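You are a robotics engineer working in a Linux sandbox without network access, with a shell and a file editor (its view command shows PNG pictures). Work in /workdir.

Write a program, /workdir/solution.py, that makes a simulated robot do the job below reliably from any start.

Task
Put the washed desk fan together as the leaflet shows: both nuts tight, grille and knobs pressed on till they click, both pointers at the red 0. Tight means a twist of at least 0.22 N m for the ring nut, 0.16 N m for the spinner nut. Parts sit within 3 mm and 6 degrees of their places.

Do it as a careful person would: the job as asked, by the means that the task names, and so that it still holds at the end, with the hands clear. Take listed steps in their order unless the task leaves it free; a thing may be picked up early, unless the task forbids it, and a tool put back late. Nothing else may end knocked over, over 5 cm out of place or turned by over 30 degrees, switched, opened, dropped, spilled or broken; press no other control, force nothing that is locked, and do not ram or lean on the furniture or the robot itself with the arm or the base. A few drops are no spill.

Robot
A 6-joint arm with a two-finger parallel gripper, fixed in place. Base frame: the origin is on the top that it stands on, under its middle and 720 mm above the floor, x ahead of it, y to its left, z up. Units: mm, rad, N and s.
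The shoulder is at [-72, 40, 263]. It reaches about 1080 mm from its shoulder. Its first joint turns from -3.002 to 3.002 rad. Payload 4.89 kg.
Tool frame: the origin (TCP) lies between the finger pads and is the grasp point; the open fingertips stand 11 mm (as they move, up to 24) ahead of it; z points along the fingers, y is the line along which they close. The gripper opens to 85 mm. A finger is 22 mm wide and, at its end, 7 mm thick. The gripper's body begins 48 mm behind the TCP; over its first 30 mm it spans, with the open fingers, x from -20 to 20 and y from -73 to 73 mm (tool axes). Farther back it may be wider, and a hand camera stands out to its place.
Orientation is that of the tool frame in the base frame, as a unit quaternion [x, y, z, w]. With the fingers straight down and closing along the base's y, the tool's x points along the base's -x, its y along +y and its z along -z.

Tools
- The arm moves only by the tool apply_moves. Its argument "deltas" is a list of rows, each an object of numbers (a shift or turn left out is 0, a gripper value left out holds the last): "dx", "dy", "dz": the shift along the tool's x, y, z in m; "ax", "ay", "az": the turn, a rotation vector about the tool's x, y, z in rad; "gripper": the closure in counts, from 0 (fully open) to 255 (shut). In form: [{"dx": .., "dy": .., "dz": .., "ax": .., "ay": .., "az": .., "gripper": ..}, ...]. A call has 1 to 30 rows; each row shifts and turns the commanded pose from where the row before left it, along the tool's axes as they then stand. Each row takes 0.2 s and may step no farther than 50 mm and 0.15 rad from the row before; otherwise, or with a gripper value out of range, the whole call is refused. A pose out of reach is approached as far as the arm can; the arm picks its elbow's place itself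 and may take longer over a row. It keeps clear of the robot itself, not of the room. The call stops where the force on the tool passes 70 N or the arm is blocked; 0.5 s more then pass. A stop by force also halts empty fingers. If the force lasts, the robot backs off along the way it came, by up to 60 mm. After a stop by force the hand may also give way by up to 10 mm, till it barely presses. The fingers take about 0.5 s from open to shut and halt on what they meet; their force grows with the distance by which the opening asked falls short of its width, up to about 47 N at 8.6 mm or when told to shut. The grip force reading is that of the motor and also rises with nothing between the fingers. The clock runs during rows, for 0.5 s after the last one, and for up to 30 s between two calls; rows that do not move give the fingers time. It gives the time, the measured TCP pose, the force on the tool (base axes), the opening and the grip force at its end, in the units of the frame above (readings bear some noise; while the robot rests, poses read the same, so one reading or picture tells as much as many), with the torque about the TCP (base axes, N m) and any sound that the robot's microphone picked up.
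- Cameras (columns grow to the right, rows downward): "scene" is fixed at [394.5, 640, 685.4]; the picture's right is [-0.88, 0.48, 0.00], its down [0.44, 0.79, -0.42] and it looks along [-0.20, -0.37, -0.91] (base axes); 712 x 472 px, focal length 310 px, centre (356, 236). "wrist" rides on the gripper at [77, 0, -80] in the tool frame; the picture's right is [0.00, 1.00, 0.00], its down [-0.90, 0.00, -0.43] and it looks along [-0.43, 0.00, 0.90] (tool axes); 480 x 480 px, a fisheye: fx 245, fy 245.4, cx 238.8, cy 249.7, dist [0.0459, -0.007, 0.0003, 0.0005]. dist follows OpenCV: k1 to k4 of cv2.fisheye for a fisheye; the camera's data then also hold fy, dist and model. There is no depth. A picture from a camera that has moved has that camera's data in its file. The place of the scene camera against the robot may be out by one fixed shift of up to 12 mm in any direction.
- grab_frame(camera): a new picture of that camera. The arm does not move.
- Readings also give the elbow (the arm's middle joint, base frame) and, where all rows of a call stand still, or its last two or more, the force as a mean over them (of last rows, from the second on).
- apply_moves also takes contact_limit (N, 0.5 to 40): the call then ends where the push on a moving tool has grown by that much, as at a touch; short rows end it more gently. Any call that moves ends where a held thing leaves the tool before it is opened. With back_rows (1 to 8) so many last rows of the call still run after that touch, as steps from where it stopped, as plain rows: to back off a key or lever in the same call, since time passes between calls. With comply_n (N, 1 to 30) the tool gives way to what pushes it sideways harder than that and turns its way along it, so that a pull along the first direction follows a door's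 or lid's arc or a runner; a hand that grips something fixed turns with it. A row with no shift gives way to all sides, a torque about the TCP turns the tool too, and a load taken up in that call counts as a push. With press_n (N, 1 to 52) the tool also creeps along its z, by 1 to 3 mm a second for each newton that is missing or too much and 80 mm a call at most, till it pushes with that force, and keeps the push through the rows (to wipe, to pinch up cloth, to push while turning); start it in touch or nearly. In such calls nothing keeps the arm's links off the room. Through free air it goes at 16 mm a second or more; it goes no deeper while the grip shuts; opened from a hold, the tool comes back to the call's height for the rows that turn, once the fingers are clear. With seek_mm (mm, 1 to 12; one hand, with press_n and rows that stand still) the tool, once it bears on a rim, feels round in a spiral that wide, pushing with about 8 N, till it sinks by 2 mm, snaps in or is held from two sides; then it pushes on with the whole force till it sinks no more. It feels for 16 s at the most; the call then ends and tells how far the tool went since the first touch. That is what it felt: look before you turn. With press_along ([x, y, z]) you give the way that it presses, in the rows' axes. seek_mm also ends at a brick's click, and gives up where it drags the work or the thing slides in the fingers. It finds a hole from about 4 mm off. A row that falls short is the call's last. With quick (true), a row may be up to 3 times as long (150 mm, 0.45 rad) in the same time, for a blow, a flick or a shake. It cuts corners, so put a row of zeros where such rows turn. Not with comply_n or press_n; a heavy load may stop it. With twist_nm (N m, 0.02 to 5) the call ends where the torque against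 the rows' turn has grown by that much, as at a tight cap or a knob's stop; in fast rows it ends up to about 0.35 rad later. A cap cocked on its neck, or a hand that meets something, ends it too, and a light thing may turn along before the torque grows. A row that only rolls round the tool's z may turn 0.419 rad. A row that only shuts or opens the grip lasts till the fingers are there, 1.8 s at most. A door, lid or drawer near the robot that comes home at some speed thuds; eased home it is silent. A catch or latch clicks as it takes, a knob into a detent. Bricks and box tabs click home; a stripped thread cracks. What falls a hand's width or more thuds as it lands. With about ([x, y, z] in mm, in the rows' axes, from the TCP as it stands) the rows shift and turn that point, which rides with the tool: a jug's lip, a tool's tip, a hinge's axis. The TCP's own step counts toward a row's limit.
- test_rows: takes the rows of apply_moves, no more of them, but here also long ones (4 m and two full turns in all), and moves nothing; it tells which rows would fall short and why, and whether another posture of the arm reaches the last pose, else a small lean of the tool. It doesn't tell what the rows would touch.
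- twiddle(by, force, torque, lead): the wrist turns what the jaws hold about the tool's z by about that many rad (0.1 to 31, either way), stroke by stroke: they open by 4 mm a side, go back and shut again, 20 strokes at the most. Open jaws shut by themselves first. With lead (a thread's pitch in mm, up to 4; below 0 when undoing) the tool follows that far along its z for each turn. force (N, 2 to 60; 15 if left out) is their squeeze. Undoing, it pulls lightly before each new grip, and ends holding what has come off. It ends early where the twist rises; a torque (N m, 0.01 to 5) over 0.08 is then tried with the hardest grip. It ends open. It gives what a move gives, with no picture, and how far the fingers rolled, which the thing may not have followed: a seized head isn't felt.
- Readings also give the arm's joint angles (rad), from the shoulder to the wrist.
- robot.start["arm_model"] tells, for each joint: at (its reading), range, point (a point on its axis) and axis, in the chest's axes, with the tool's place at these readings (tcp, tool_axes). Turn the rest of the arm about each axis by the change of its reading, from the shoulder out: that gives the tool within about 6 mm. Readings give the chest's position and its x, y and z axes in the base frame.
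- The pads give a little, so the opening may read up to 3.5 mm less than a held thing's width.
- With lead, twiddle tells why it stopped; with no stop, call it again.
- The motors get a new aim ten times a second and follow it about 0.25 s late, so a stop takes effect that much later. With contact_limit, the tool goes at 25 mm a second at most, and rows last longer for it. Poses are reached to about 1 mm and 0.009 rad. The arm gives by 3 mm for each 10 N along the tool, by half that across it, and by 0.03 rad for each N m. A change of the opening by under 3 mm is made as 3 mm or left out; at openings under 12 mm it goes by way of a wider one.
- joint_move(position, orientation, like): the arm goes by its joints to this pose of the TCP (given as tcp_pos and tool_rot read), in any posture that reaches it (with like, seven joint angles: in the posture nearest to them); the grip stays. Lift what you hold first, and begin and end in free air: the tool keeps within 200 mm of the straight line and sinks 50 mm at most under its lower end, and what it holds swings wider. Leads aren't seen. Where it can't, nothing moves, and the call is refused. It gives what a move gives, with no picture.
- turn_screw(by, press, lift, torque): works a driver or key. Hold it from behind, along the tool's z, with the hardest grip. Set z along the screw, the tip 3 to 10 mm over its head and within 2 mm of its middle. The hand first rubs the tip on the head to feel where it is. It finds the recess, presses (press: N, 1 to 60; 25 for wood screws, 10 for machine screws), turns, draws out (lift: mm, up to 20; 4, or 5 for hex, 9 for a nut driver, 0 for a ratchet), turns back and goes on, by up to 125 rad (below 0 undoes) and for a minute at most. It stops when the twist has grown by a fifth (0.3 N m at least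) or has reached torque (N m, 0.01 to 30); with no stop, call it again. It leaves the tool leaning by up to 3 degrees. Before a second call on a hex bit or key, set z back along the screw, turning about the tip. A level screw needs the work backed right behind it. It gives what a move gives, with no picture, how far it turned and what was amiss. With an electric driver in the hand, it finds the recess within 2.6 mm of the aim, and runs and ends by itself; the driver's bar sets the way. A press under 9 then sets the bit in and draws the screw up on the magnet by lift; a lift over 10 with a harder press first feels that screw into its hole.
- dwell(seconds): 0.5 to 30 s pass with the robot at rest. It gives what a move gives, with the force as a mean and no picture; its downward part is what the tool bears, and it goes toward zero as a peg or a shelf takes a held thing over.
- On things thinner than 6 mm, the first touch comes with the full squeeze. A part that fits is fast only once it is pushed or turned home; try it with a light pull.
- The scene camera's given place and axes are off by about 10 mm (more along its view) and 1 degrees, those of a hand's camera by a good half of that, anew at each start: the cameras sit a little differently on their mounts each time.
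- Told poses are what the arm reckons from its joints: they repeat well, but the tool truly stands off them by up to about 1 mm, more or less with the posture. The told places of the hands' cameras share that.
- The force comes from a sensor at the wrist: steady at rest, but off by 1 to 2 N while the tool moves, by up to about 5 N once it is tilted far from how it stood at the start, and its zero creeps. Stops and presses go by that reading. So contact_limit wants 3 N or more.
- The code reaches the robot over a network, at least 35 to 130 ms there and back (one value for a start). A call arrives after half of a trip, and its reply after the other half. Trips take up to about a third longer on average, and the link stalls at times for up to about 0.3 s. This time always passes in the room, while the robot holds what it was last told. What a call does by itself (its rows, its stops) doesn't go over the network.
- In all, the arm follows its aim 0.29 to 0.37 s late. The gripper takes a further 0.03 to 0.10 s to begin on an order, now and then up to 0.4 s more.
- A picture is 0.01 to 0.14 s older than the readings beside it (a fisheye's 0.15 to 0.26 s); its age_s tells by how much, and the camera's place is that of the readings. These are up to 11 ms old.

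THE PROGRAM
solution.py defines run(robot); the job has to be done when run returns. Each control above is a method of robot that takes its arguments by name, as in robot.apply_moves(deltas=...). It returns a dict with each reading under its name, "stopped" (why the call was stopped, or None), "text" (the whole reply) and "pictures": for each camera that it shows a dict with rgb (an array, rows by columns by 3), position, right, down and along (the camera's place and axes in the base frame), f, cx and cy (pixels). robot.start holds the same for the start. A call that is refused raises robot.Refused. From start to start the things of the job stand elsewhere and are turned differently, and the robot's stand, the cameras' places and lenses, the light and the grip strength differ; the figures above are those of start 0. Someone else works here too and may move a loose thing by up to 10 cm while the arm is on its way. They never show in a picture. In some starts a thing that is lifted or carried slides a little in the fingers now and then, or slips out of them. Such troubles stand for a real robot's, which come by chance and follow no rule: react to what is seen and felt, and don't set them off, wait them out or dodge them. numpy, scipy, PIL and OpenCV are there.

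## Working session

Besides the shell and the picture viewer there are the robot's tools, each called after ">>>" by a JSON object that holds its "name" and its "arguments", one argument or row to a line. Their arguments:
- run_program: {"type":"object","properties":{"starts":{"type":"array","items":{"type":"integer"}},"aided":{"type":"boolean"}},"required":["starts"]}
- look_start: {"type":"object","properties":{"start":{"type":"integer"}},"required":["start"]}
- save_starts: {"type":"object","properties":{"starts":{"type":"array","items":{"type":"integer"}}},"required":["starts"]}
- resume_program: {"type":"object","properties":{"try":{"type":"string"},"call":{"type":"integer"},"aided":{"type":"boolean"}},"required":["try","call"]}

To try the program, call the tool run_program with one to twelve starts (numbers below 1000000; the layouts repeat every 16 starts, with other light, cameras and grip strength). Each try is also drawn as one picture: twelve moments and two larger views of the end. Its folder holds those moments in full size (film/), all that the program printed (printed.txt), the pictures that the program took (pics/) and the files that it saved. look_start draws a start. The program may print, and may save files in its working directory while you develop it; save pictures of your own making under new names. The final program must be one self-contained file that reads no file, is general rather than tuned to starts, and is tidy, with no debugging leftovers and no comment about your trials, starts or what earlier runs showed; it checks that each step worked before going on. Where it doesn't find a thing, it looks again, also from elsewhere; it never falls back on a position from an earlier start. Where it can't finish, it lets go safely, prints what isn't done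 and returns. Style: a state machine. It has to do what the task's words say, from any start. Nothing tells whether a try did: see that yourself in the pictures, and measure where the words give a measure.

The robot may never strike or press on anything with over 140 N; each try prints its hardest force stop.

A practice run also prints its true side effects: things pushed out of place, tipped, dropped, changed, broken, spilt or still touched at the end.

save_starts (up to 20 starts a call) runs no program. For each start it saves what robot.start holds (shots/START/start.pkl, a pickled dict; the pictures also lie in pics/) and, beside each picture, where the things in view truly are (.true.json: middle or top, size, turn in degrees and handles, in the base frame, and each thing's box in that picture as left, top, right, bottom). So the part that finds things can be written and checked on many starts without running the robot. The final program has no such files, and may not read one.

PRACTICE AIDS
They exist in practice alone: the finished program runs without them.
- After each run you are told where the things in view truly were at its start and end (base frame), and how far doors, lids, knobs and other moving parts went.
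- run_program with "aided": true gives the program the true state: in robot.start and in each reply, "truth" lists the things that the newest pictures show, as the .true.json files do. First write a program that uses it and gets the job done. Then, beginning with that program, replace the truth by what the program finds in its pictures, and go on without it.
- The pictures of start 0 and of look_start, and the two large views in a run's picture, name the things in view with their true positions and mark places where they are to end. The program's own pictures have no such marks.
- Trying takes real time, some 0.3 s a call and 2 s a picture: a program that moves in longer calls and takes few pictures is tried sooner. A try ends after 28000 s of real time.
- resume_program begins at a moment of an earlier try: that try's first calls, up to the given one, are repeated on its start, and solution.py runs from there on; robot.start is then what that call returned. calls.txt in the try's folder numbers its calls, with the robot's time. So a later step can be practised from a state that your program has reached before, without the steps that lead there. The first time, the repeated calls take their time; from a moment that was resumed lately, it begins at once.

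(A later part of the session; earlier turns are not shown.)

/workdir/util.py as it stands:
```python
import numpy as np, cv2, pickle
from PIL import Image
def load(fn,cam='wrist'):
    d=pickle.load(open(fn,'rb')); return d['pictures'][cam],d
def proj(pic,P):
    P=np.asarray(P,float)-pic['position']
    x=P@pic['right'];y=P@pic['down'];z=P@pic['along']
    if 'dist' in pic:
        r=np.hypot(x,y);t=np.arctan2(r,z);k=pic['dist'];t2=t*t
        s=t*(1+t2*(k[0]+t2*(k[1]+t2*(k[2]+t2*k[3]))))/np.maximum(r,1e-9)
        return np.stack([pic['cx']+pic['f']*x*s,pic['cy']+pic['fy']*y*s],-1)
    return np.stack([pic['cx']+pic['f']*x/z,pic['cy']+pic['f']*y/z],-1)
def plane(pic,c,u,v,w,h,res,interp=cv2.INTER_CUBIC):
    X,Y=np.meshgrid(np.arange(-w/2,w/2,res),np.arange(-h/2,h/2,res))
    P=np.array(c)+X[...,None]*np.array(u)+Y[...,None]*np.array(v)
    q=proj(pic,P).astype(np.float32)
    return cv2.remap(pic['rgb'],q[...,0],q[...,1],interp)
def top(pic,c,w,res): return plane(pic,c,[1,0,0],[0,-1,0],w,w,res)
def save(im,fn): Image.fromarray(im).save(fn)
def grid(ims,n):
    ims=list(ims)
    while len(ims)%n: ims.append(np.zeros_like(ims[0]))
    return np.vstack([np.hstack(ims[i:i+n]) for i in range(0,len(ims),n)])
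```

View /workdir/pics/a.png

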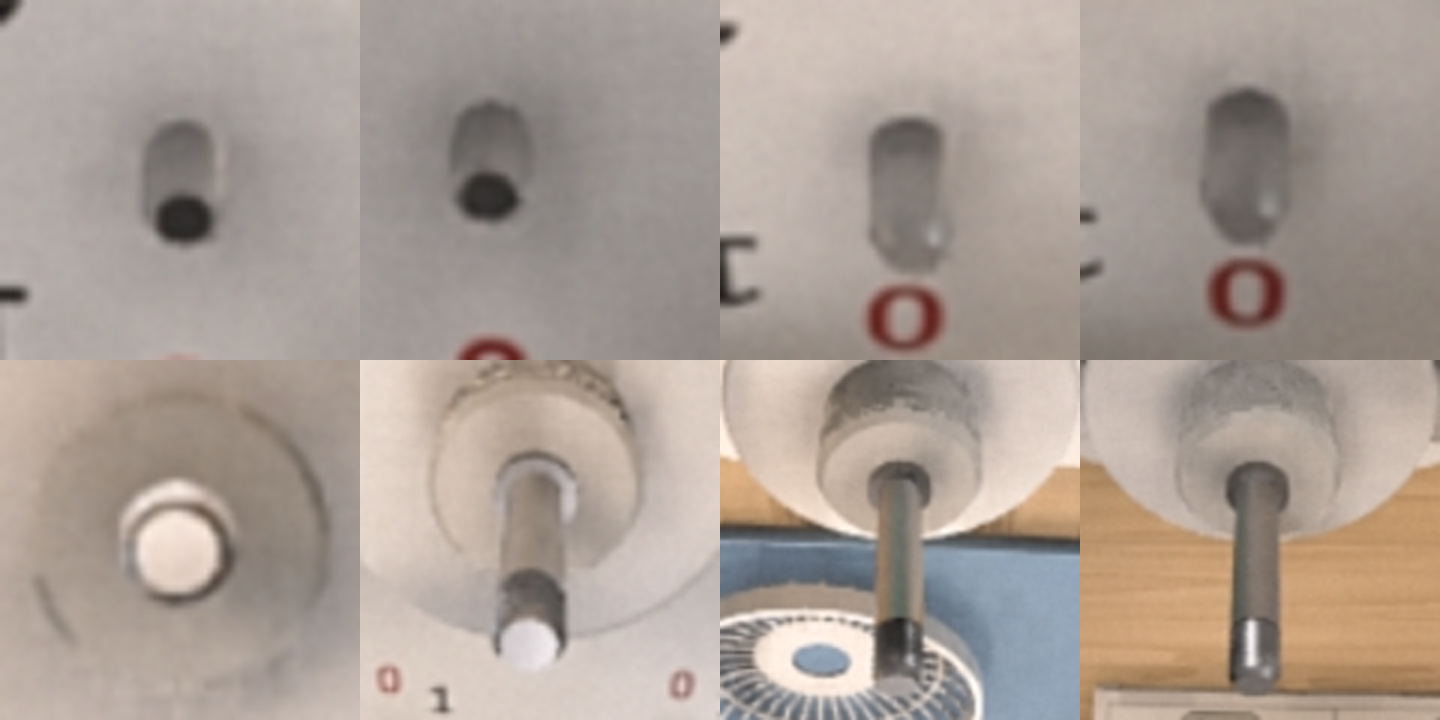

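View /workdir/pics/b.png

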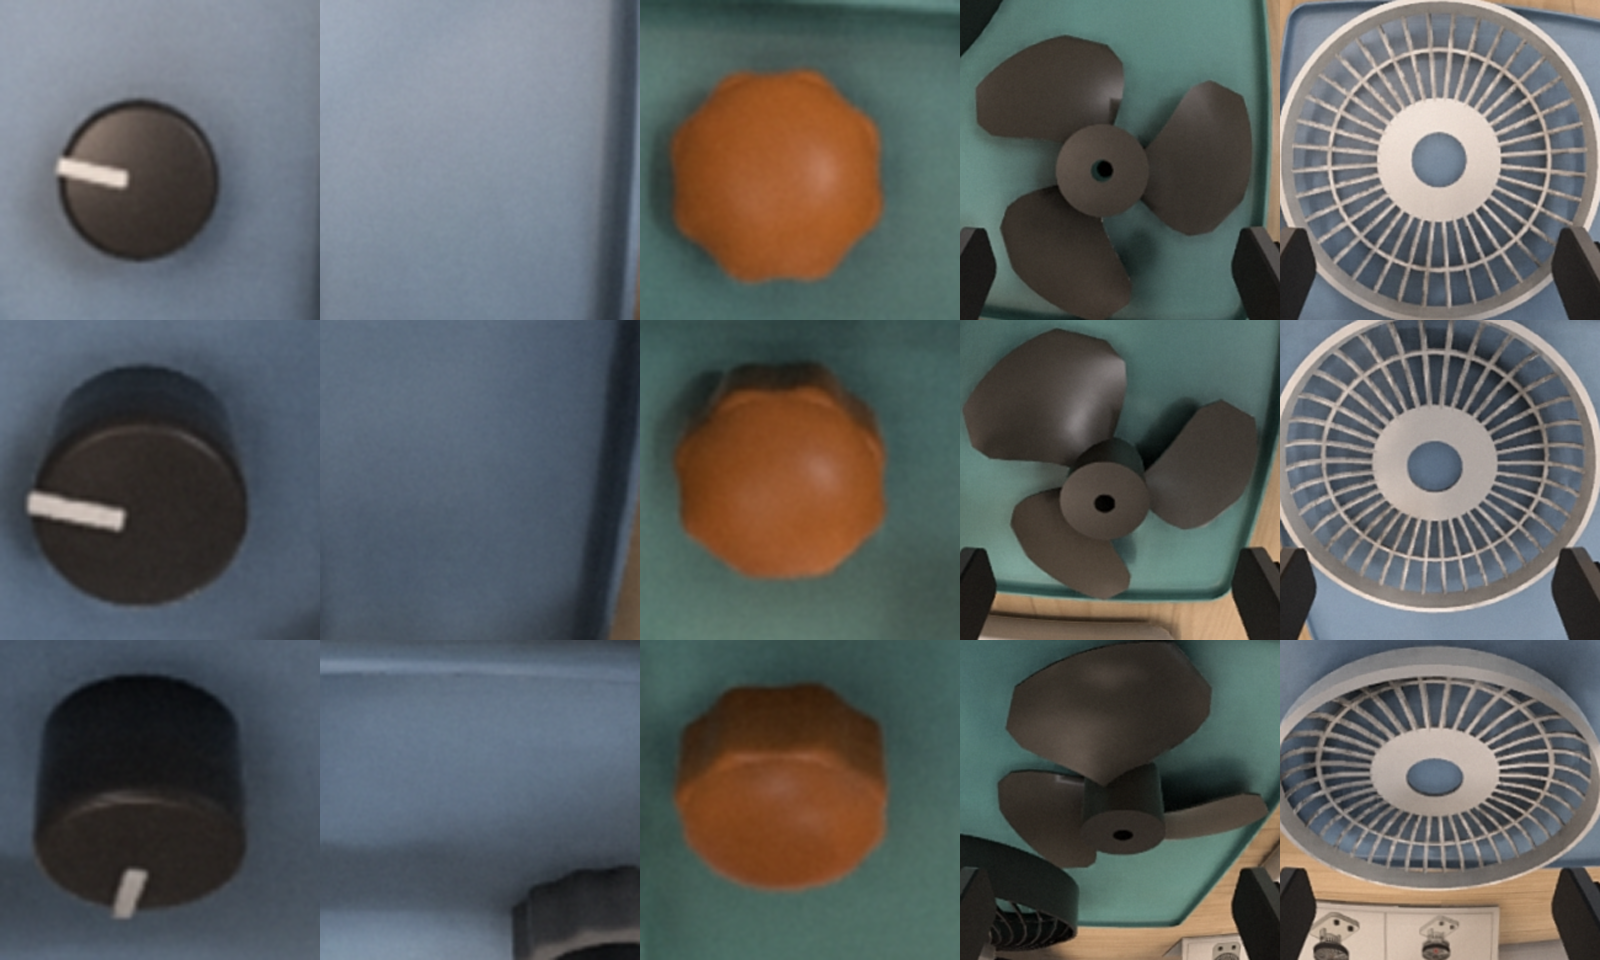

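View /workdir/pics/c.png

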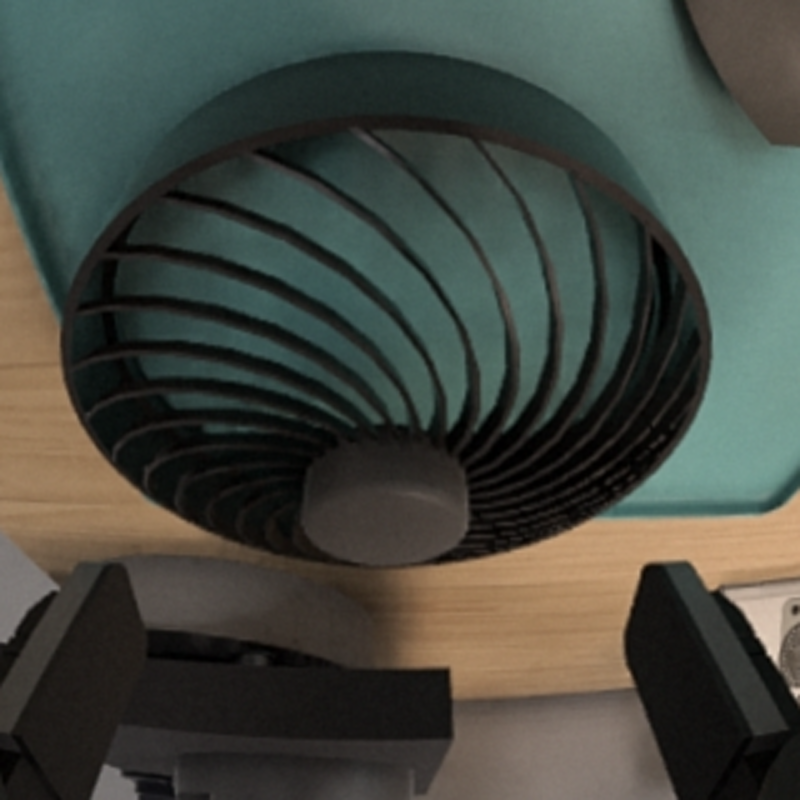

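```bash
cd /workdir; cat > ba0.py <<'EOF'
from util import *
from scipy.optimize import least_squares
from scipy.spatial.transform import Rotation as Rot
names=['base_top','shaft_top','shaft_a','shaft_b','shaft_c','panel','stem0','stem1','stem0b','stem1b']
pics=[load(f'runs/003_start8/{n}.pkl')[0] for n in names]
def corr(p,m):
    C=np.array([p['right'],p['down'],p['along']]).T
    C2=C@Rot.from_rotvec(m[3:6]).as_matrix()
    return dict(p,position=p['position']+C@m[:3],right=C2[:,0],down=C2[:,1],along=C2[:,2])
def red(p,c):
    res=.25;w=30
    im=top(p,c,w,res).astype(float)+5
    r=np.log(im[...,0]/im[...,1]); r-=np.median(r); r=cv2.GaussianBlur(r,(0,0),2)
    y,x=np.unravel_index(cv2.GaussianBlur(r,(0,0),10).argmax(),r.shape)
    Y,X=np.mgrid[:r.shape[0],:r.shape[1]]
    W=np.clip(r-0.25*r.max(),0,None)*(np.hypot(X-x,Y-y)<26)
    P=np.array(c)+[(W*X).sum()/W.sum()*res-w/2,-((W*Y).sum()/W.sum()*res-w/2),0]
    return proj(p,P)
m=np.zeros(6);Z=np.array([[495,415,24.],[410,415,24.]])
for it in range(3):
    obs=np.array([[red(corr(p,m),z) for z in Z] for p in pics])
    def f(x): return np.r_[(np.array([proj(corr(p,x[:6]),x[6:].reshape(-1,3)) for p in pics])-obs).ravel()]
    r=least_squares(f,np.r_[m,Z.ravel()],loss='soft_l1'); m=r.x[:6];Z=r.x[6:].reshape(-1,3)
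    print(m.round(4),Z.round(2),np.abs(r.fun).reshape(-1,4).max(1).round(2))
np.save('m8.npy',m)
c=Z.mean(0)+[0,20,0]
save(grid([plane(corr(pics[i],m),c,[-1,0,0],[0,1,0],190,90,.25) for i in (1,3,5,6,7,9)],2),'pics/a.png')
EOF
python3 ba0.py
```

```text
[ 6.97000e-02 -5.98530e+00  1.77242e+01 -1.81000e-02  1.44000e-02
  2.40000e-03] [[494.62 413.06  25.35]
 [410.23 415.03  23.43]] [ 0.21  0.82  0.8   1.02  0.84  1.2   2.38  0.72 20.06  3.02]
[ 1.10020e+00 -1.82580e+00  1.69723e+01 -8.30000e-03  1.01000e-02
  6.00000e-03] [[495.03 413.11  28.44]
 [410.96 414.59  27.94]] [0.22 0.35 0.37 0.47 0.5  0.46 0.28 0.78 0.41 0.75]
[ 1.10240e+00 -1.82250e+00  1.69753e+01 -8.30000e-03  1.01000e-02
  6.00000e-03] [[495.03 413.11  28.44]
 [410.96 414.59  27.95]] [0.22 0.35 0.38 0.47 0.5  0.46 0.27 0.79 0.41 0.75]
```

View /workdir/pics/a.png

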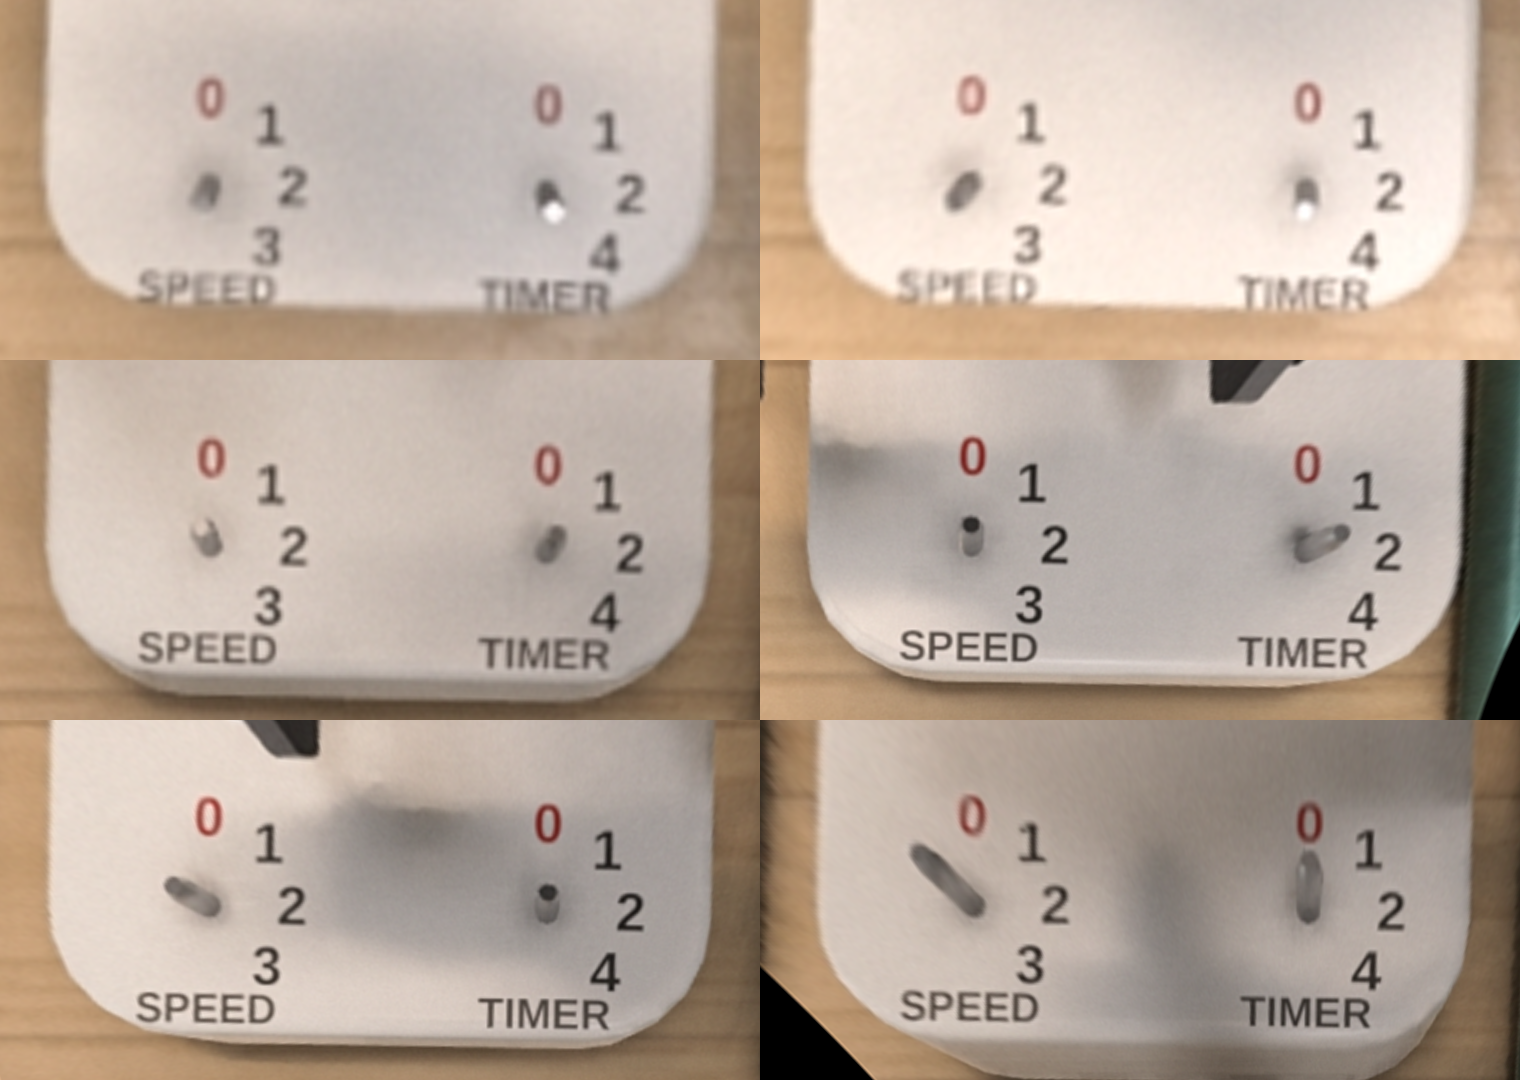

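```bash
cd /workdir; cat >> util.py <<'EOF'
from scipy.optimize import least_squares
from scipy.spatial.transform import Rotation as Rot
np.set_printoptions(suppress=True,linewidth=160)
def corr(p,m):
    C=np.array([p['right'],p['down'],p['along']]).T
    C2=C@Rot.from_rotvec(m[3:6]).as_matrix()
    return dict(p,position=p['position']+C@m[:3],right=C2[:,0],down=C2[:,1],along=C2[:,2])
def overlay(p,circles,c,w,size=480):
    q=proj(p,np.array(c,float)); s=size/(2*w)
    M=np.array([[s,0,size/2-s*q[0]],[0,s,size/2-s*q[1]]])
    im=cv2.warpAffine(p['rgb'],M,(size,size),flags=cv2.INTER_CUBIC)
    for (x,y,z,r) in circles:
        a=np.linspace(0,2*np.pi,36 if r<40 else 90)
        Q=proj(p,np.c_[x+r*np.cos(a),y+r*np.sin(a),z+0*a])*s+M[:,2]
        for k in Q: cv2.circle(im,(int(round(k[0])),int(round(k[1]))),1,(255,0,0),-1)
    return im
def fitc(pics,x0,fix=(),rng=(4,3,2)):
    from scipy.ndimage import map_coordinates
    x=np.array(x0,float); a=np.linspace(0,2*np.pi,90,endpoint=False)
    free=[i for i in range(4) if i not in fix]
    def pts(x,dr=0): return np.c_[x[0]+(x[3]+dr)*np.cos(a),x[1]+(x[3]+dr)*np.sin(a),x[2]+0*a]
    for R in rng:
        obs=[]
        for p in pics:
            q=proj(p,pts(x)); t=np.roll(q,-1,0)-np.roll(q,1,0); n=np.c_[t[:,1],-t[:,0]]; n/=np.linalg.norm(n,axis=1)[:,None]
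            s=np.arange(-R-.5,R+.51,.1); Q=q[:,None]+s[None,:,None]*n[:,None]
            v=np.stack([map_coordinates(p['rgb'][...,k].astype(float),[Q[...,1],Q[...,0]],order=3) for k in range(3)],-1)
            g=np.linalg.norm(v[:,10:]-v[:,:-10],axis=-1); i=g.argmax(1); ok=(i>0)&(i<g.shape[1]-1)&(g.max(1)>6)
            obs.append((q+s[5:-5][i][:,None]*n,n,ok))
        def f(y):
            z=x.copy(); z[free]=y
            return np.concatenate([((proj(p,pts(z))-o)*n).sum(1)[ok] for p,(o,n,ok) in zip(pics,obs)])
        r=least_squares(f,x[free],loss='cauchy',f_scale=.4); x[free]=r.x
    print(x.round(2),'n',len(r.fun),'med',np.median(abs(r.fun)).round(2))
    return x
EOF
cat > ba1.py <<'EOF'
from util import *
m=np.load('m8.npy')
names=['base_top','shaft_top','shaft_a','shaft_b','shaft_c','panel','stem0','stem1']
raw=[load(f'runs/003_start8/{n}.pkl')[0] for n in names]
G=np.array([[sx+22*np.sin(a),22*np.cos(a)] for sx in(-42,42) for a in np.radians([0,45,90,135])])
def W(b,g,z=28):
    c,s=np.cos(b[2]),np.sin(b[2]); g=np.atleast_2d(g)
    return np.c_[b[0]+c*g[:,0]-s*g[:,1],b[1]+s*g[:,0]+c*g[:,1],z+0*g[:,0]]
def glyph(p,b,g,z):
    g=g.copy()
    for it in range(3):
        c,s=np.cos(b[2]),np.sin(b[2])
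        im=plane(p,W(b,g,z)[0],[c,s,0],[-s,c,0],11.01,12.01,.25)[...,1].astype(float)
        d=1-im/np.percentile(im,85); w=np.clip(d-.3*d.max(),0,None)
        Y,X=np.mgrid[:d.shape[0],:d.shape[1]]
        g+=[(w*X).sum()/w.sum()*.25-5.5,(w*Y).sum()/w.sum()*.25-6]
    return proj(p,W(b,g,z)[0])
b=np.array([453.4,436,np.radians(179)]);z=28
for it in range(3):
    obs=np.array([[glyph(corr(p,m),b,g,z) for g in G] for p in raw])
    def GG(x):
        g=np.r_[[[0,22]],x.reshape(3,2)]; return np.r_[g-[42,0],g+[42,0]]
    def f(x): return (np.array([proj(corr(p,x[:6]),W(x[6:9],GG(x[10:]),x[9])) for p in raw])-obs).ravel()
    r=least_squares(f,np.r_[m,b,z,(G[1:4]+[42,0]).ravel()],loss='soft_l1'); m=r.x[:6];b=r.x[6:9];z=r.x[9];G=GG(r.x[10:])
    print(m.round(4),b,z,(G[:4]+[42,0]).round(2).tolist(),np.abs(r.fun).reshape(-1,16).max(1).round(2))
np.save('m8.npy',m)
def L(*n): return [corr(load(f'runs/003_start8/{k}.pkl')[0],m) for k in n]
def loc(x):
    c,s=np.cos(b[2]),np.sin(b[2]); d=x[:2]-b[:2]; print('   local',round(c*d[0]+s*d[1],2),round(-s*d[0]+c*d[1],2)); return x
ims=[]
P=L('shaft_top','shaft_a','shaft_b','shaft_c','shaft_d'); c=W(b,[0,120])[0]
cs=[loc(fitc(P,[c[0],c[1],178,3.5])),loc(fitc(P,[c[0],c[1],132,14],rng=(7,5,3,2))),loc(fitc(P,[c[0],c[1],112,38],rng=(7,5,3,2)))]
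ims+=[overlay(p,cs,[c[0],c[1],140],80,380) for p in P[1:]]
P=L('stem0','stem1','stem0b','stem1b')
cs=[loc(fitc(P,list(W(b,[sx,0],41)[0])+[2])) for sx in(-42,42)]
cs+=[list(W(b,[sx,0],28)[0])+[3] for sx in(-42,42)]
ims+=[overlay(p,cs,cs[i%2][:3],30,380) for i,p in enumerate(P)]
save(grid(ims,4),'pics/a.png')
EOF
python3 ba1.py
```

```text
[ 1.828  -1.7937 17.6685 -0.0076  0.0067  0.0067] [453.80134461 435.79679041   3.12077697] 27.736894897568206 [[0.0, 22.0], [14.96, 15.25], [20.92, 0.24], [15.37, -14.76]] [0.26 0.24 0.43 0.59 0.55 0.47 0.66 0.61]
[ 1.8289 -1.7917 17.6691 -0.0076  0.0067  0.0067] [453.80124752 435.79689942   3.12077981] 27.737502954591438 [[0.0, 22.0], [14.96, 15.25], [20.92, 0.24], [15.37, -14.76]] [0.26 0.24 0.43 0.58 0.55 0.47 0.66 0.61]
[ 1.8287 -1.7921 17.6692 -0.0076  0.0067  0.0067] [453.80135897 435.7971489    3.12077292] 27.737417780138795 [[0.0, 22.0], [14.96, 15.25], [20.92, 0.24], [15.37, -14.76]] [0.26 0.24 0.43 0.58 0.55 0.47 0.66 0.61]
[451.34 314.86 177.1    3.03] n 399 med 0.3
   local -0.06 120.97
[451.25 315.1  129.91  16.12] n 359 med 0.39
   local 0.03 120.73
[451.37 315.08 110.24  37.74] n 423 med 0.39
   local -0.09 120.74
[495.52 436.63  41.33   1.74] n 164 med 0.22
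   local -41.69 -1.7
[411.79 437.65  39.92   1.85] n 224 med 0.27
   local 42.04 -0.98
```

View /workdir/pics/a.png

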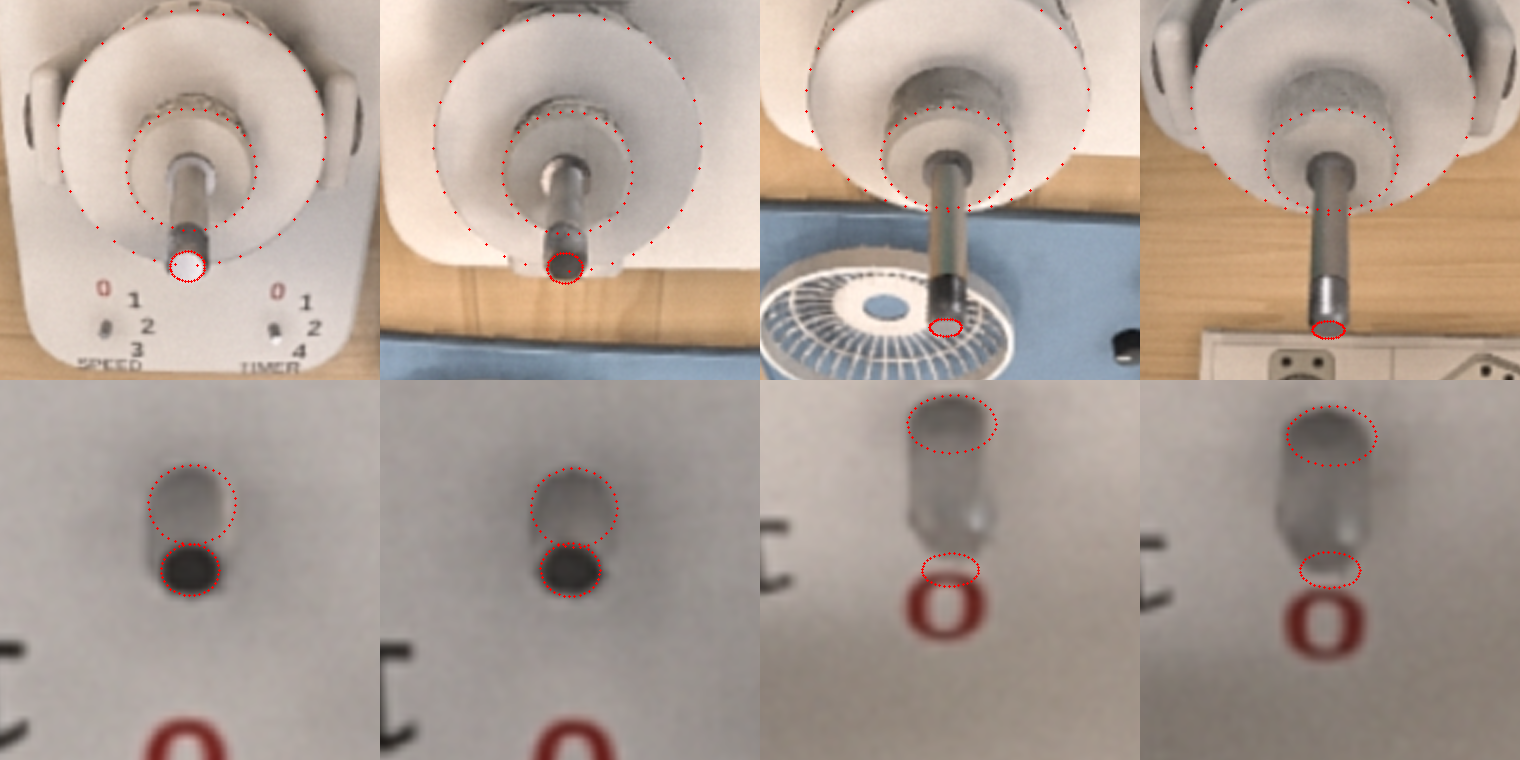

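```bash
cd /workdir; cat > ba2.py <<'EOF'
from util import *
m=np.load('m8.npy')
def L(*n): return [corr(load(f'runs/003_start8/{k}.pkl')[0],m) for k in n]
ims=[]
def do(n,cs,w,views='abc',show=(1,2),fix=()):
    print(n)
    P=L(*[n+'_'+s for s in views]); cs=[fitc(P,c,fix=fix) for c in cs]
    ims.extend(overlay(P[i],cs,cs[0][:3],w,400) for i in show)
do('knob',[[739,454,22,13.5]],45,show=(2,))
do('spinner',[[55,463,17,14]],45,show=(2,))
do('rotor',[[246,423,34,17],[246,423,34,4]],60)
do('guard',[[692,269,40,87],[692,269,40,84],[692,269,7,17],[692,269,7,38]],150)
do('grille',[[124,276,76,18],[124,276,44,91],[124,276,4,91]],160,views='bc',show=(0,1),fix=(0,1))
save(grid(ims,4),'pics/a.png')
EOF
python3 ba2.py
```

```text
knob
[738.72 453.82  20.89  13.44] n 238 med 0.42
spinner
[ 55.18 462.31  14.81  13.73] n 241 med 0.74
rotor
[246.7  422.74  35.89  17.58] n 54 med 0.76
[243.65 423.1   34.96   4.95] n 44 med 0.31
guard
[691.93 269.41  38.96  87.35] n 243 med 0.29
[691.91 269.38  38.81  83.19] n 263 med 0.21
[691.99 269.3    5.38  16.38] n 270 med 0.22
[691.88 269.3    5.57  37.27] n 255 med 0.39
grille
[124.   276.    72.36  21.06] n 158 med 0.38
[124.   276.    40.71  91.26] n 167 med 0.31
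[124.   276.    -0.68  90.47] n 132 med 0.64
```

View /workdir/pics/a.png

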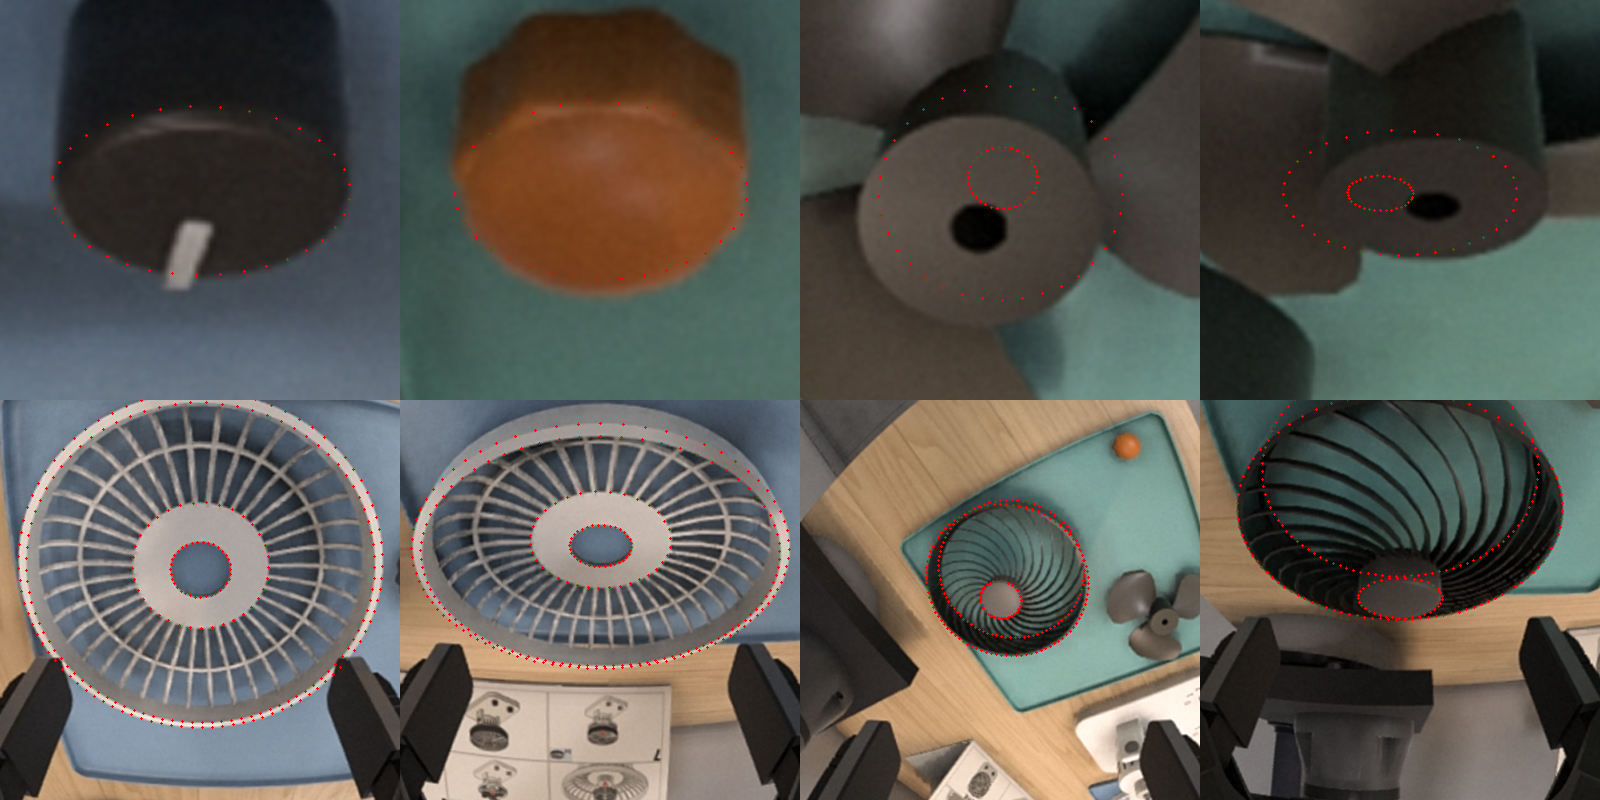

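```bash
cd /workdir; cat > ba3.py <<'EOF'
from util import *
m=np.load('m8.npy')
def L(*n): return [corr(load(f'runs/003_start8/{k}.pkl')[0],m) for k in n]
P=L('rotor_a','rotor_b','rotor_c')
x=fitc(P,[251,420,35,4],rng=(6,4,2)); y=fitc(P,[x[0],x[1],x[2],17])
def st(im): 
    im=im.astype(float); return np.clip((im-im.min())/(im.max()-im.min())*255,0,255).astype(np.uint8)
ims=[st(top(p,x[:3],16,.04)) for p in P]+[top(P[0],x[:3],160,.4)]
P=L('shaft_top','shaft_a','shaft_b','shaft_c','shaft_d')
for p in P[1:]:
    c=np.array([451.3,315,155]); d=c-p['position']; d[2]=0; d/=np.linalg.norm(d)
    ims.append(plane(p,c,[d[1],-d[0],0],[0,0,-1*2],40,40,.1))
save(grid(ims,4),'pics/a.png')
EOF
python3 ba3.py
```

```text
[251.75 419.41  35.11   4.13] n 266 med 0.19
[251.73 419.34  34.98  18.04] n 252 med 0.3
```

View /workdir/pics/a.png

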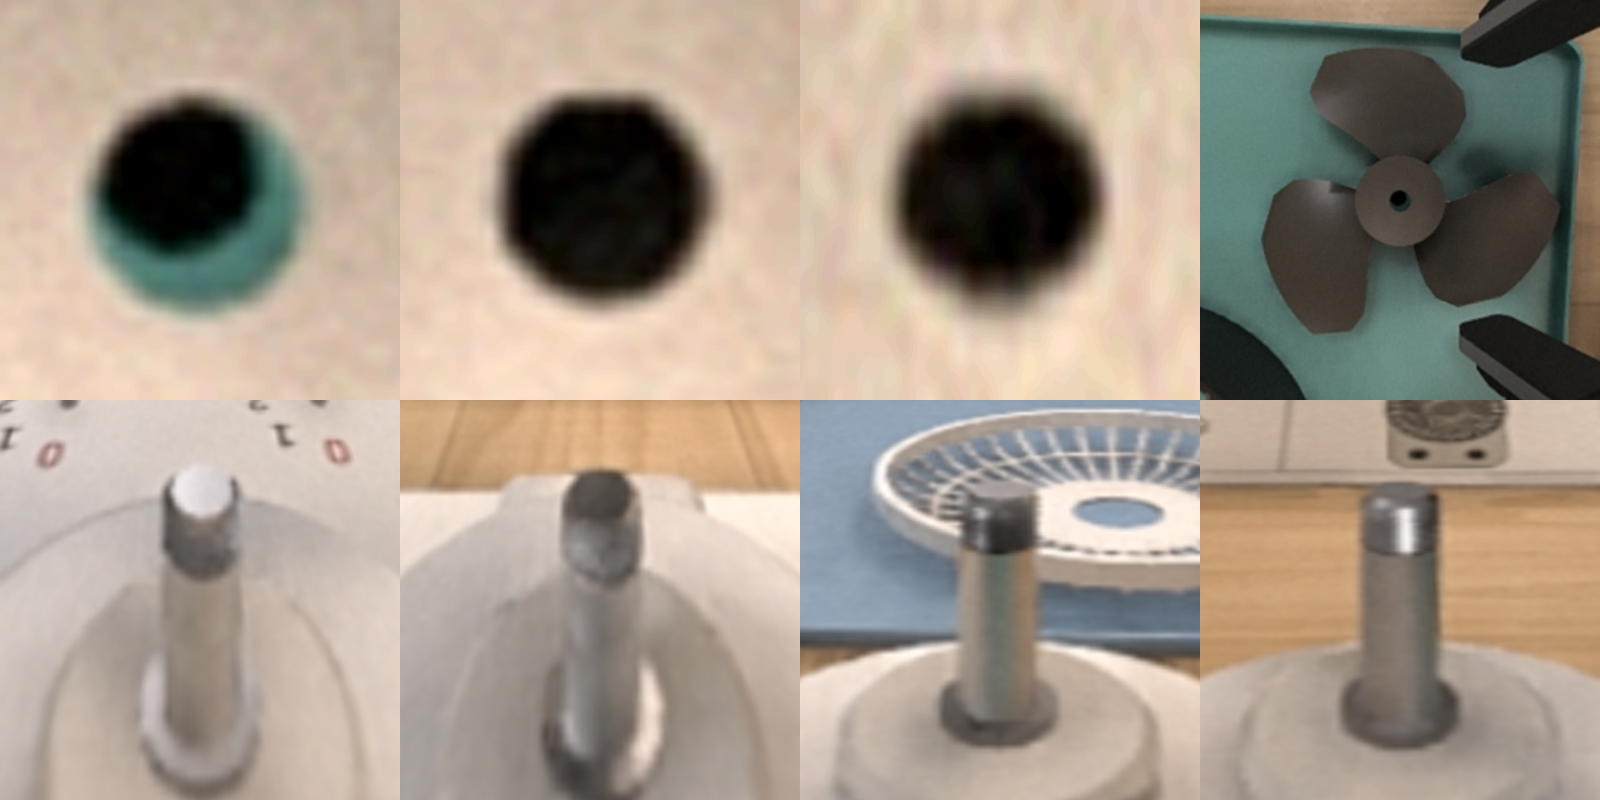

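```bash
cd /workdir; cat > lib.py <<'EOF'
import numpy as np, cv2, pickle, json
from scipy.spatial.transform import Rotation as Rot
np.set_printoptions(suppress=True,linewidth=200)
CAM_IN_TOOL=np.array([76.3,0,-79.6])
CAM_AXES=np.array([[0,1,0],[-0.9026,0,-0.4305],[-0.4305,0,0.9026]]).T
STD={'stopped','text','time_s','tcp_pos','tool_rot','contact_force','moment','width','grasp_force','joint angles','elbow',"joints allow a turn about the tool's z of",'chest position','chest axes','truth','pictures'}
def down(yaw):
    return Rot.from_euler('z',yaw).as_matrix()@np.diag([-1.,1,-1])
def counts(w): return int(round(np.clip(255*(1-w/85),0,255)))
class Arm:
    def __init__(s,robot):
        s.r=robot; s.last=robot.start; s.sync()
    def sync(s):
        s.p=np.array(s.last['tcp_pos'],float); s.R=Rot.from_quat(s.last['tool_rot']).as_matrix()
    def log(s,tag):
        l=s.last; e=np.array(l['tcp_pos'])-s.p
        extra=[x for x in l['text'].split('\n') if x.split(':')[0] not in STD]
        print(tag,l['tcp_pos'],'e',e.round(1),(Rot.from_matrix(Rot.from_quat(l['tool_rot']).as_matrix()@s.R.T).as_rotvec()*1000).round(),'F',l['contact_force'],'M',l['moment'],'w',l['width'],l['grasp_force'],'t',l['time_s'],l['stopped'] or '',extra or '')
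    def go(s,p,R=None,step=45,astep=0.14,grip=None,still=0,quiet=False,**kw):
        p=np.array(p,float); R=s.R if R is None else R
        rv=Rot.from_matrix(s.R.T@R).as_rotvec(); d=p-s.p
        n=max(1,int(np.ceil(max(np.linalg.norm(d)/step,np.linalg.norm(rv)/astep))))
        rows=[];Rc=s.R.copy()
        for i in range(n):
            t=Rc.T@d/n/1000; a=rv/n
            row=dict(dx=t[0],dy=t[1],dz=t[2],ax=a[0],ay=a[1],az=a[2])
            row={k:float(v) for k,v in row.items()}
            if grip is not None: row['gripper']=counts(grip)
            rows.append(row); Rc=Rc@Rot.from_rotvec(a).as_matrix()
        rows+=[{'dx':0.}]*still
        for i in range(0,len(rows),30):
            s.last=s.r.apply_moves(deltas=rows[i:i+30],**kw)
            if s.last['stopped']: break
        s.p,s.R=p,R
        bad=s.last['stopped'] or 'out of reach' in s.last['text']
        if bad or not quiet: s.log('go')
        if bad: s.sync()
        return s.last
    def grip(s,w):
        s.last=s.r.apply_moves(deltas=[{'gripper':counts(w)},{'dx':0.},{'dx':0.}]); s.log('grip')
    def call(s,name,**kw):
        s.last=getattr(s.r,name)(**kw); s.log(name+str({k:v for k,v in kw.items() if k!='deltas'})); s.sync(); return s.last
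    def snap(s,name,cam='wrist'):
        r=s.r.grab_frame(camera=cam)
        pickle.dump(dict(r,last={k:v for k,v in s.last.items() if k!='pictures'}),open(name+'.pkl','wb'))
        return r
B=np.array([453.8,435.8,3.1208])
def fan(u,v,z):
    c,s=np.cos(B[2]),np.sin(B[2]); return np.array([B[0]+c*u-s*v,B[1]+s*u+c*v,z])
def truth(r,n):
    return [t for t in r['truth'] if n in t['name']]
def show(r,n):
    for t in truth(r,n): print('   T',{k:v for k,v in t.items() if k not in('box','size')})
Z=np.array([0,0,1.])
STILL=lambda n:[{'dx':0.}]*n
EOF
cat > exp3.py <<'EOF'
def run(robot):
    a=Arm(robot)
    a.go([577,250,330],down(0),still=2)
    a.go([800,350,100],down(0),still=2)
    for i in range(4): a.go(a.p+[0.3,0,0],still=1)
    for i in range(4): a.go(a.p+[-0.3,0,0],still=1)
    for w in (85,50,28,0):
        a.go([810,350,40],down(0),grip=w,still=3,quiet=True)
        a.go([810,350,0],step=1,contact_limit=4)
    for k,u in enumerate((-42,42)):
        a.go(a.p*[1,1,0]+Z*110,grip=50,quiet=True)
        t=truth(robot.start,'knob')[k]; c=np.array(t['centre'])
        # place with the camera on the front side: yaw = fan yaw+90
        yp=B[2]+np.pi/2-2*np.pi+np.pi/2
        y=(yp+np.radians(t['yaw'])-B[2]+np.pi)%(2*np.pi)-np.pi
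        a.go([c[0],c[1],70],down(y),still=2); a.snap(f'k{k}_above')
        a.go([c[0],c[1],32],step=15,still=2); a.snap(f'k{k}_at')
        a.grip(0); a.snap(f'k{k}_grip')
        a.go([c[0],c[1],100],step=15,still=2); a.snap(f'k{k}_lift')
        a.go(fan(u,-0.4,100),down(yp),still=2)
        a.go(fan(u,-0.4,73),step=10,still=2); show(a.snap(f'k{k}_over'),'knob')
        a.go(fan(u,-0.4,50),step=1,contact_limit=4); show(a.snap(f'k{k}_touch'),'knob')
        for f in (8,15,25,35,45):
            a.call('apply_moves',deltas=STILL(8),press_n=f)
        show(a.snap(f'k{k}_pressed'),'knob')
        a.call('apply_moves',deltas=STILL(8),press_n=1)
        a.grip(50)
        a.go(a.p+Z*50,step=15,still=2);show(a.snap(f'k{k}_done'),'knob')
EOF
cat lib.py exp3.py > solution.py
```

```text
(no output)
```

>>> {"name": "run_program", "arguments": {
  "starts": [8],
  "aided": true
}}

```text
start 8: the program ran to its end; ended at 109 s after 66 calls; force stops 2, the hardest at 104 N; side effects: none; picture: runs/004_start8/film.png
truly, at the start (base frame, mm): desk fan base middle [452.0, 349.0, 89.0], turned 179.0 degrees; rear guard middle [692.0, 269.0, 22.0], turned 54.0 degrees; three-winged rotor middle [249.0, 423.0, 20.0], turned -163.0 degrees; pointer knob middle [871.0, 436.0, 14.0], turned -80.0 degrees; pointer knob middle [739.0, 454.0, 14.0], turned 168.0 degrees; ring nut middle [656.0, 468.0, 12.0], turned 140.0 degrees; spinner nut middle [55.0, 463.0, 13.0], turned -65.0 degrees; front grille middle [124.0, 276.0, 40.0], turned 177.0 degrees; desk fan leaflet middle [556.0, -58.0, 133.0], turned 178.0 degrees; blue parts tray middle [751.0, 326.0, 7.0], turned 177.0 degrees
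truly, at the end (base frame, mm): desk fan base middle [451.0, 350.0, 89.0], turned 180.0 degrees; rear guard middle [692.0, 267.0, 22.0], turned 54.0 degrees; three-winged rotor middle [249.0, 423.0, 20.0], turned -163.0 degrees; pointer knob middle [494.0, 436.0, 39.0], turned 157.0 degrees; pointer knob middle [418.0, 436.0, 44.0], turned 152.0 degrees; ring nut middle [649.0, 391.0, 12.0], turned 139.0 degrees; spinner nut middle [55.0, 463.0, 13.0], turned -65.0 degrees; front grille middle [124.0, 276.0, 40.0], turned 177.0 degrees; teal parts tray middle [177.0, 338.0, 7.0], turned 177.0 degrees; blue parts tray middle [750.0, 323.0, 7.0], turned 176.0 degrees
lt': 0, 'foot_top_z': [38.0, 57.0]}
apply_moves{'press_n': 8} [413.5, 437.1, 66.1] e [0.1 0.1 0. ] [0. 0. 0.] F [-3.0, -0.5, 7.8] M [-0.19, -0.13, 0.0] w 27.6 56.6 t 94.0  ['mean force: [-3.11, -0.75, 7.66]', 'stops so far: 1, the hardest at 94 N']
apply_moves{'press_n': 15} [413.5, 437.2, 66.1] e [0.  0.1 0. ] [ 0.  2. -0.] F [-4.9, -1.9, 15.0] M [-0.25, -0.1, 0.0] w 27.6 56.7 t 96.3  ['mean force: [-4.66, -1.96, 14.56]', 'stops so far: 1, the hardest at 94 N']
apply_moves{'press_n': 25} [414.3, 437.4, 65.4] e [ 0.8  0.2 -0.7] [-0. -6.  0.] F [-3.4, -2.9, 23.6] M [-0.2, -0.06, 0.0] w 27.6 56.1 t 98.7  ['mean force: [-4.4, -3.13, 22.89]', 'stops so far: 1, the hardest at 94 N']
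apply_moves{'press_n': 35} [418.3, 437.1, 56.8] e [ 4.  -0.3 -8.6] [  2. -12.   0.] F [5.0, -7.4, 33.4] M [-0.16, -0.23, 0.05] w 27.6 51.3 t 101.0  ['mean force: [4.09, -5.8, 28.49]', 'stops so far: 1, the hardest at 94 N']
apply_moves{'press_n': 45} [415.6, 437.0, 51.8] e [-2.7 -0.1 -5. ] [-2. 16.  2.] F [0.5, 1.0, 9.6] M [-0.18, -0.09, -0.03] w 27.6 52.0 t 102.7 stopped in row 5: the force on the tool passed its limit at 104 N (the readings are from after the stop); the commanded pose is now the measured one ['mean force: [2.58, -8.62, 37.52]', 'stops so far: 2, the hardest at 104 N', 'stopped in row 5: the force on the tool passed its limit at 104 N (the readings are from after the stop); the commanded pose is now the measured one']
   T {'name': 'pointer knob', 'centre': [494.0, 436.0, 39.0], 'yaw': 157.0, 'tilt': 0, 'foot_top_z': [29.0, 48.0]}
   T {'name': 'pointer knob', 'centre': [418.0, 438.0, 44.0], 'yaw': 149.0, 'tilt': 43, 'foot_top_z': [24.0, 63.0]}
apply_moves{'press_n': 1} [417.4, 437.0, 51.9] e [1.8 0.  0.1] [  4. -12.   0.] F [-0.6, 0.9, -0.6] M [-0.16, -0.09, 0.0] w 27.6 51.2 t 105.2  ['mean force: [-0.79, 0.42, 0.58]', 'stops so far: 2, the hardest at 104 N']
grip [417.4, 437.0, 51.9] e [0. 0. 0.] [0. 0. 0.] F [-0.6, 0.8, -1.0] M [-0.13, -0.09, 0.0] w 50.4 0.1 t 106.8  ['mean force: [-0.78, 0.9, -0.9]', 'stops so far: 2, the hardest at 104 N']
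go [417.4, 437.5, 101.2] e [ 0.   0.5 -0.7] [0. 0. 0.] F [-1.0, 0.1, -1.4] M [-0.01, -0.16, -0.01] w 50.4 0.1 t 108.7  ['mean force: [-1.07, 0.17, -1.07]', 'stops so far: 2, the hardest at 104 N']
   T {'name': 'pointer knob', 'centre': [494.0, 436.0, 39.0], 'yaw': 157.0, 'tilt': 0, 'foot_top_z': [29.0, 48.0]}
   T {'name': 'pointer knob', 'centre': [418.0, 436.0, 44.0], 'yaw': 152.0, 'tilt': 39, 'foot_top_z': [25.0, 62.0]}
```

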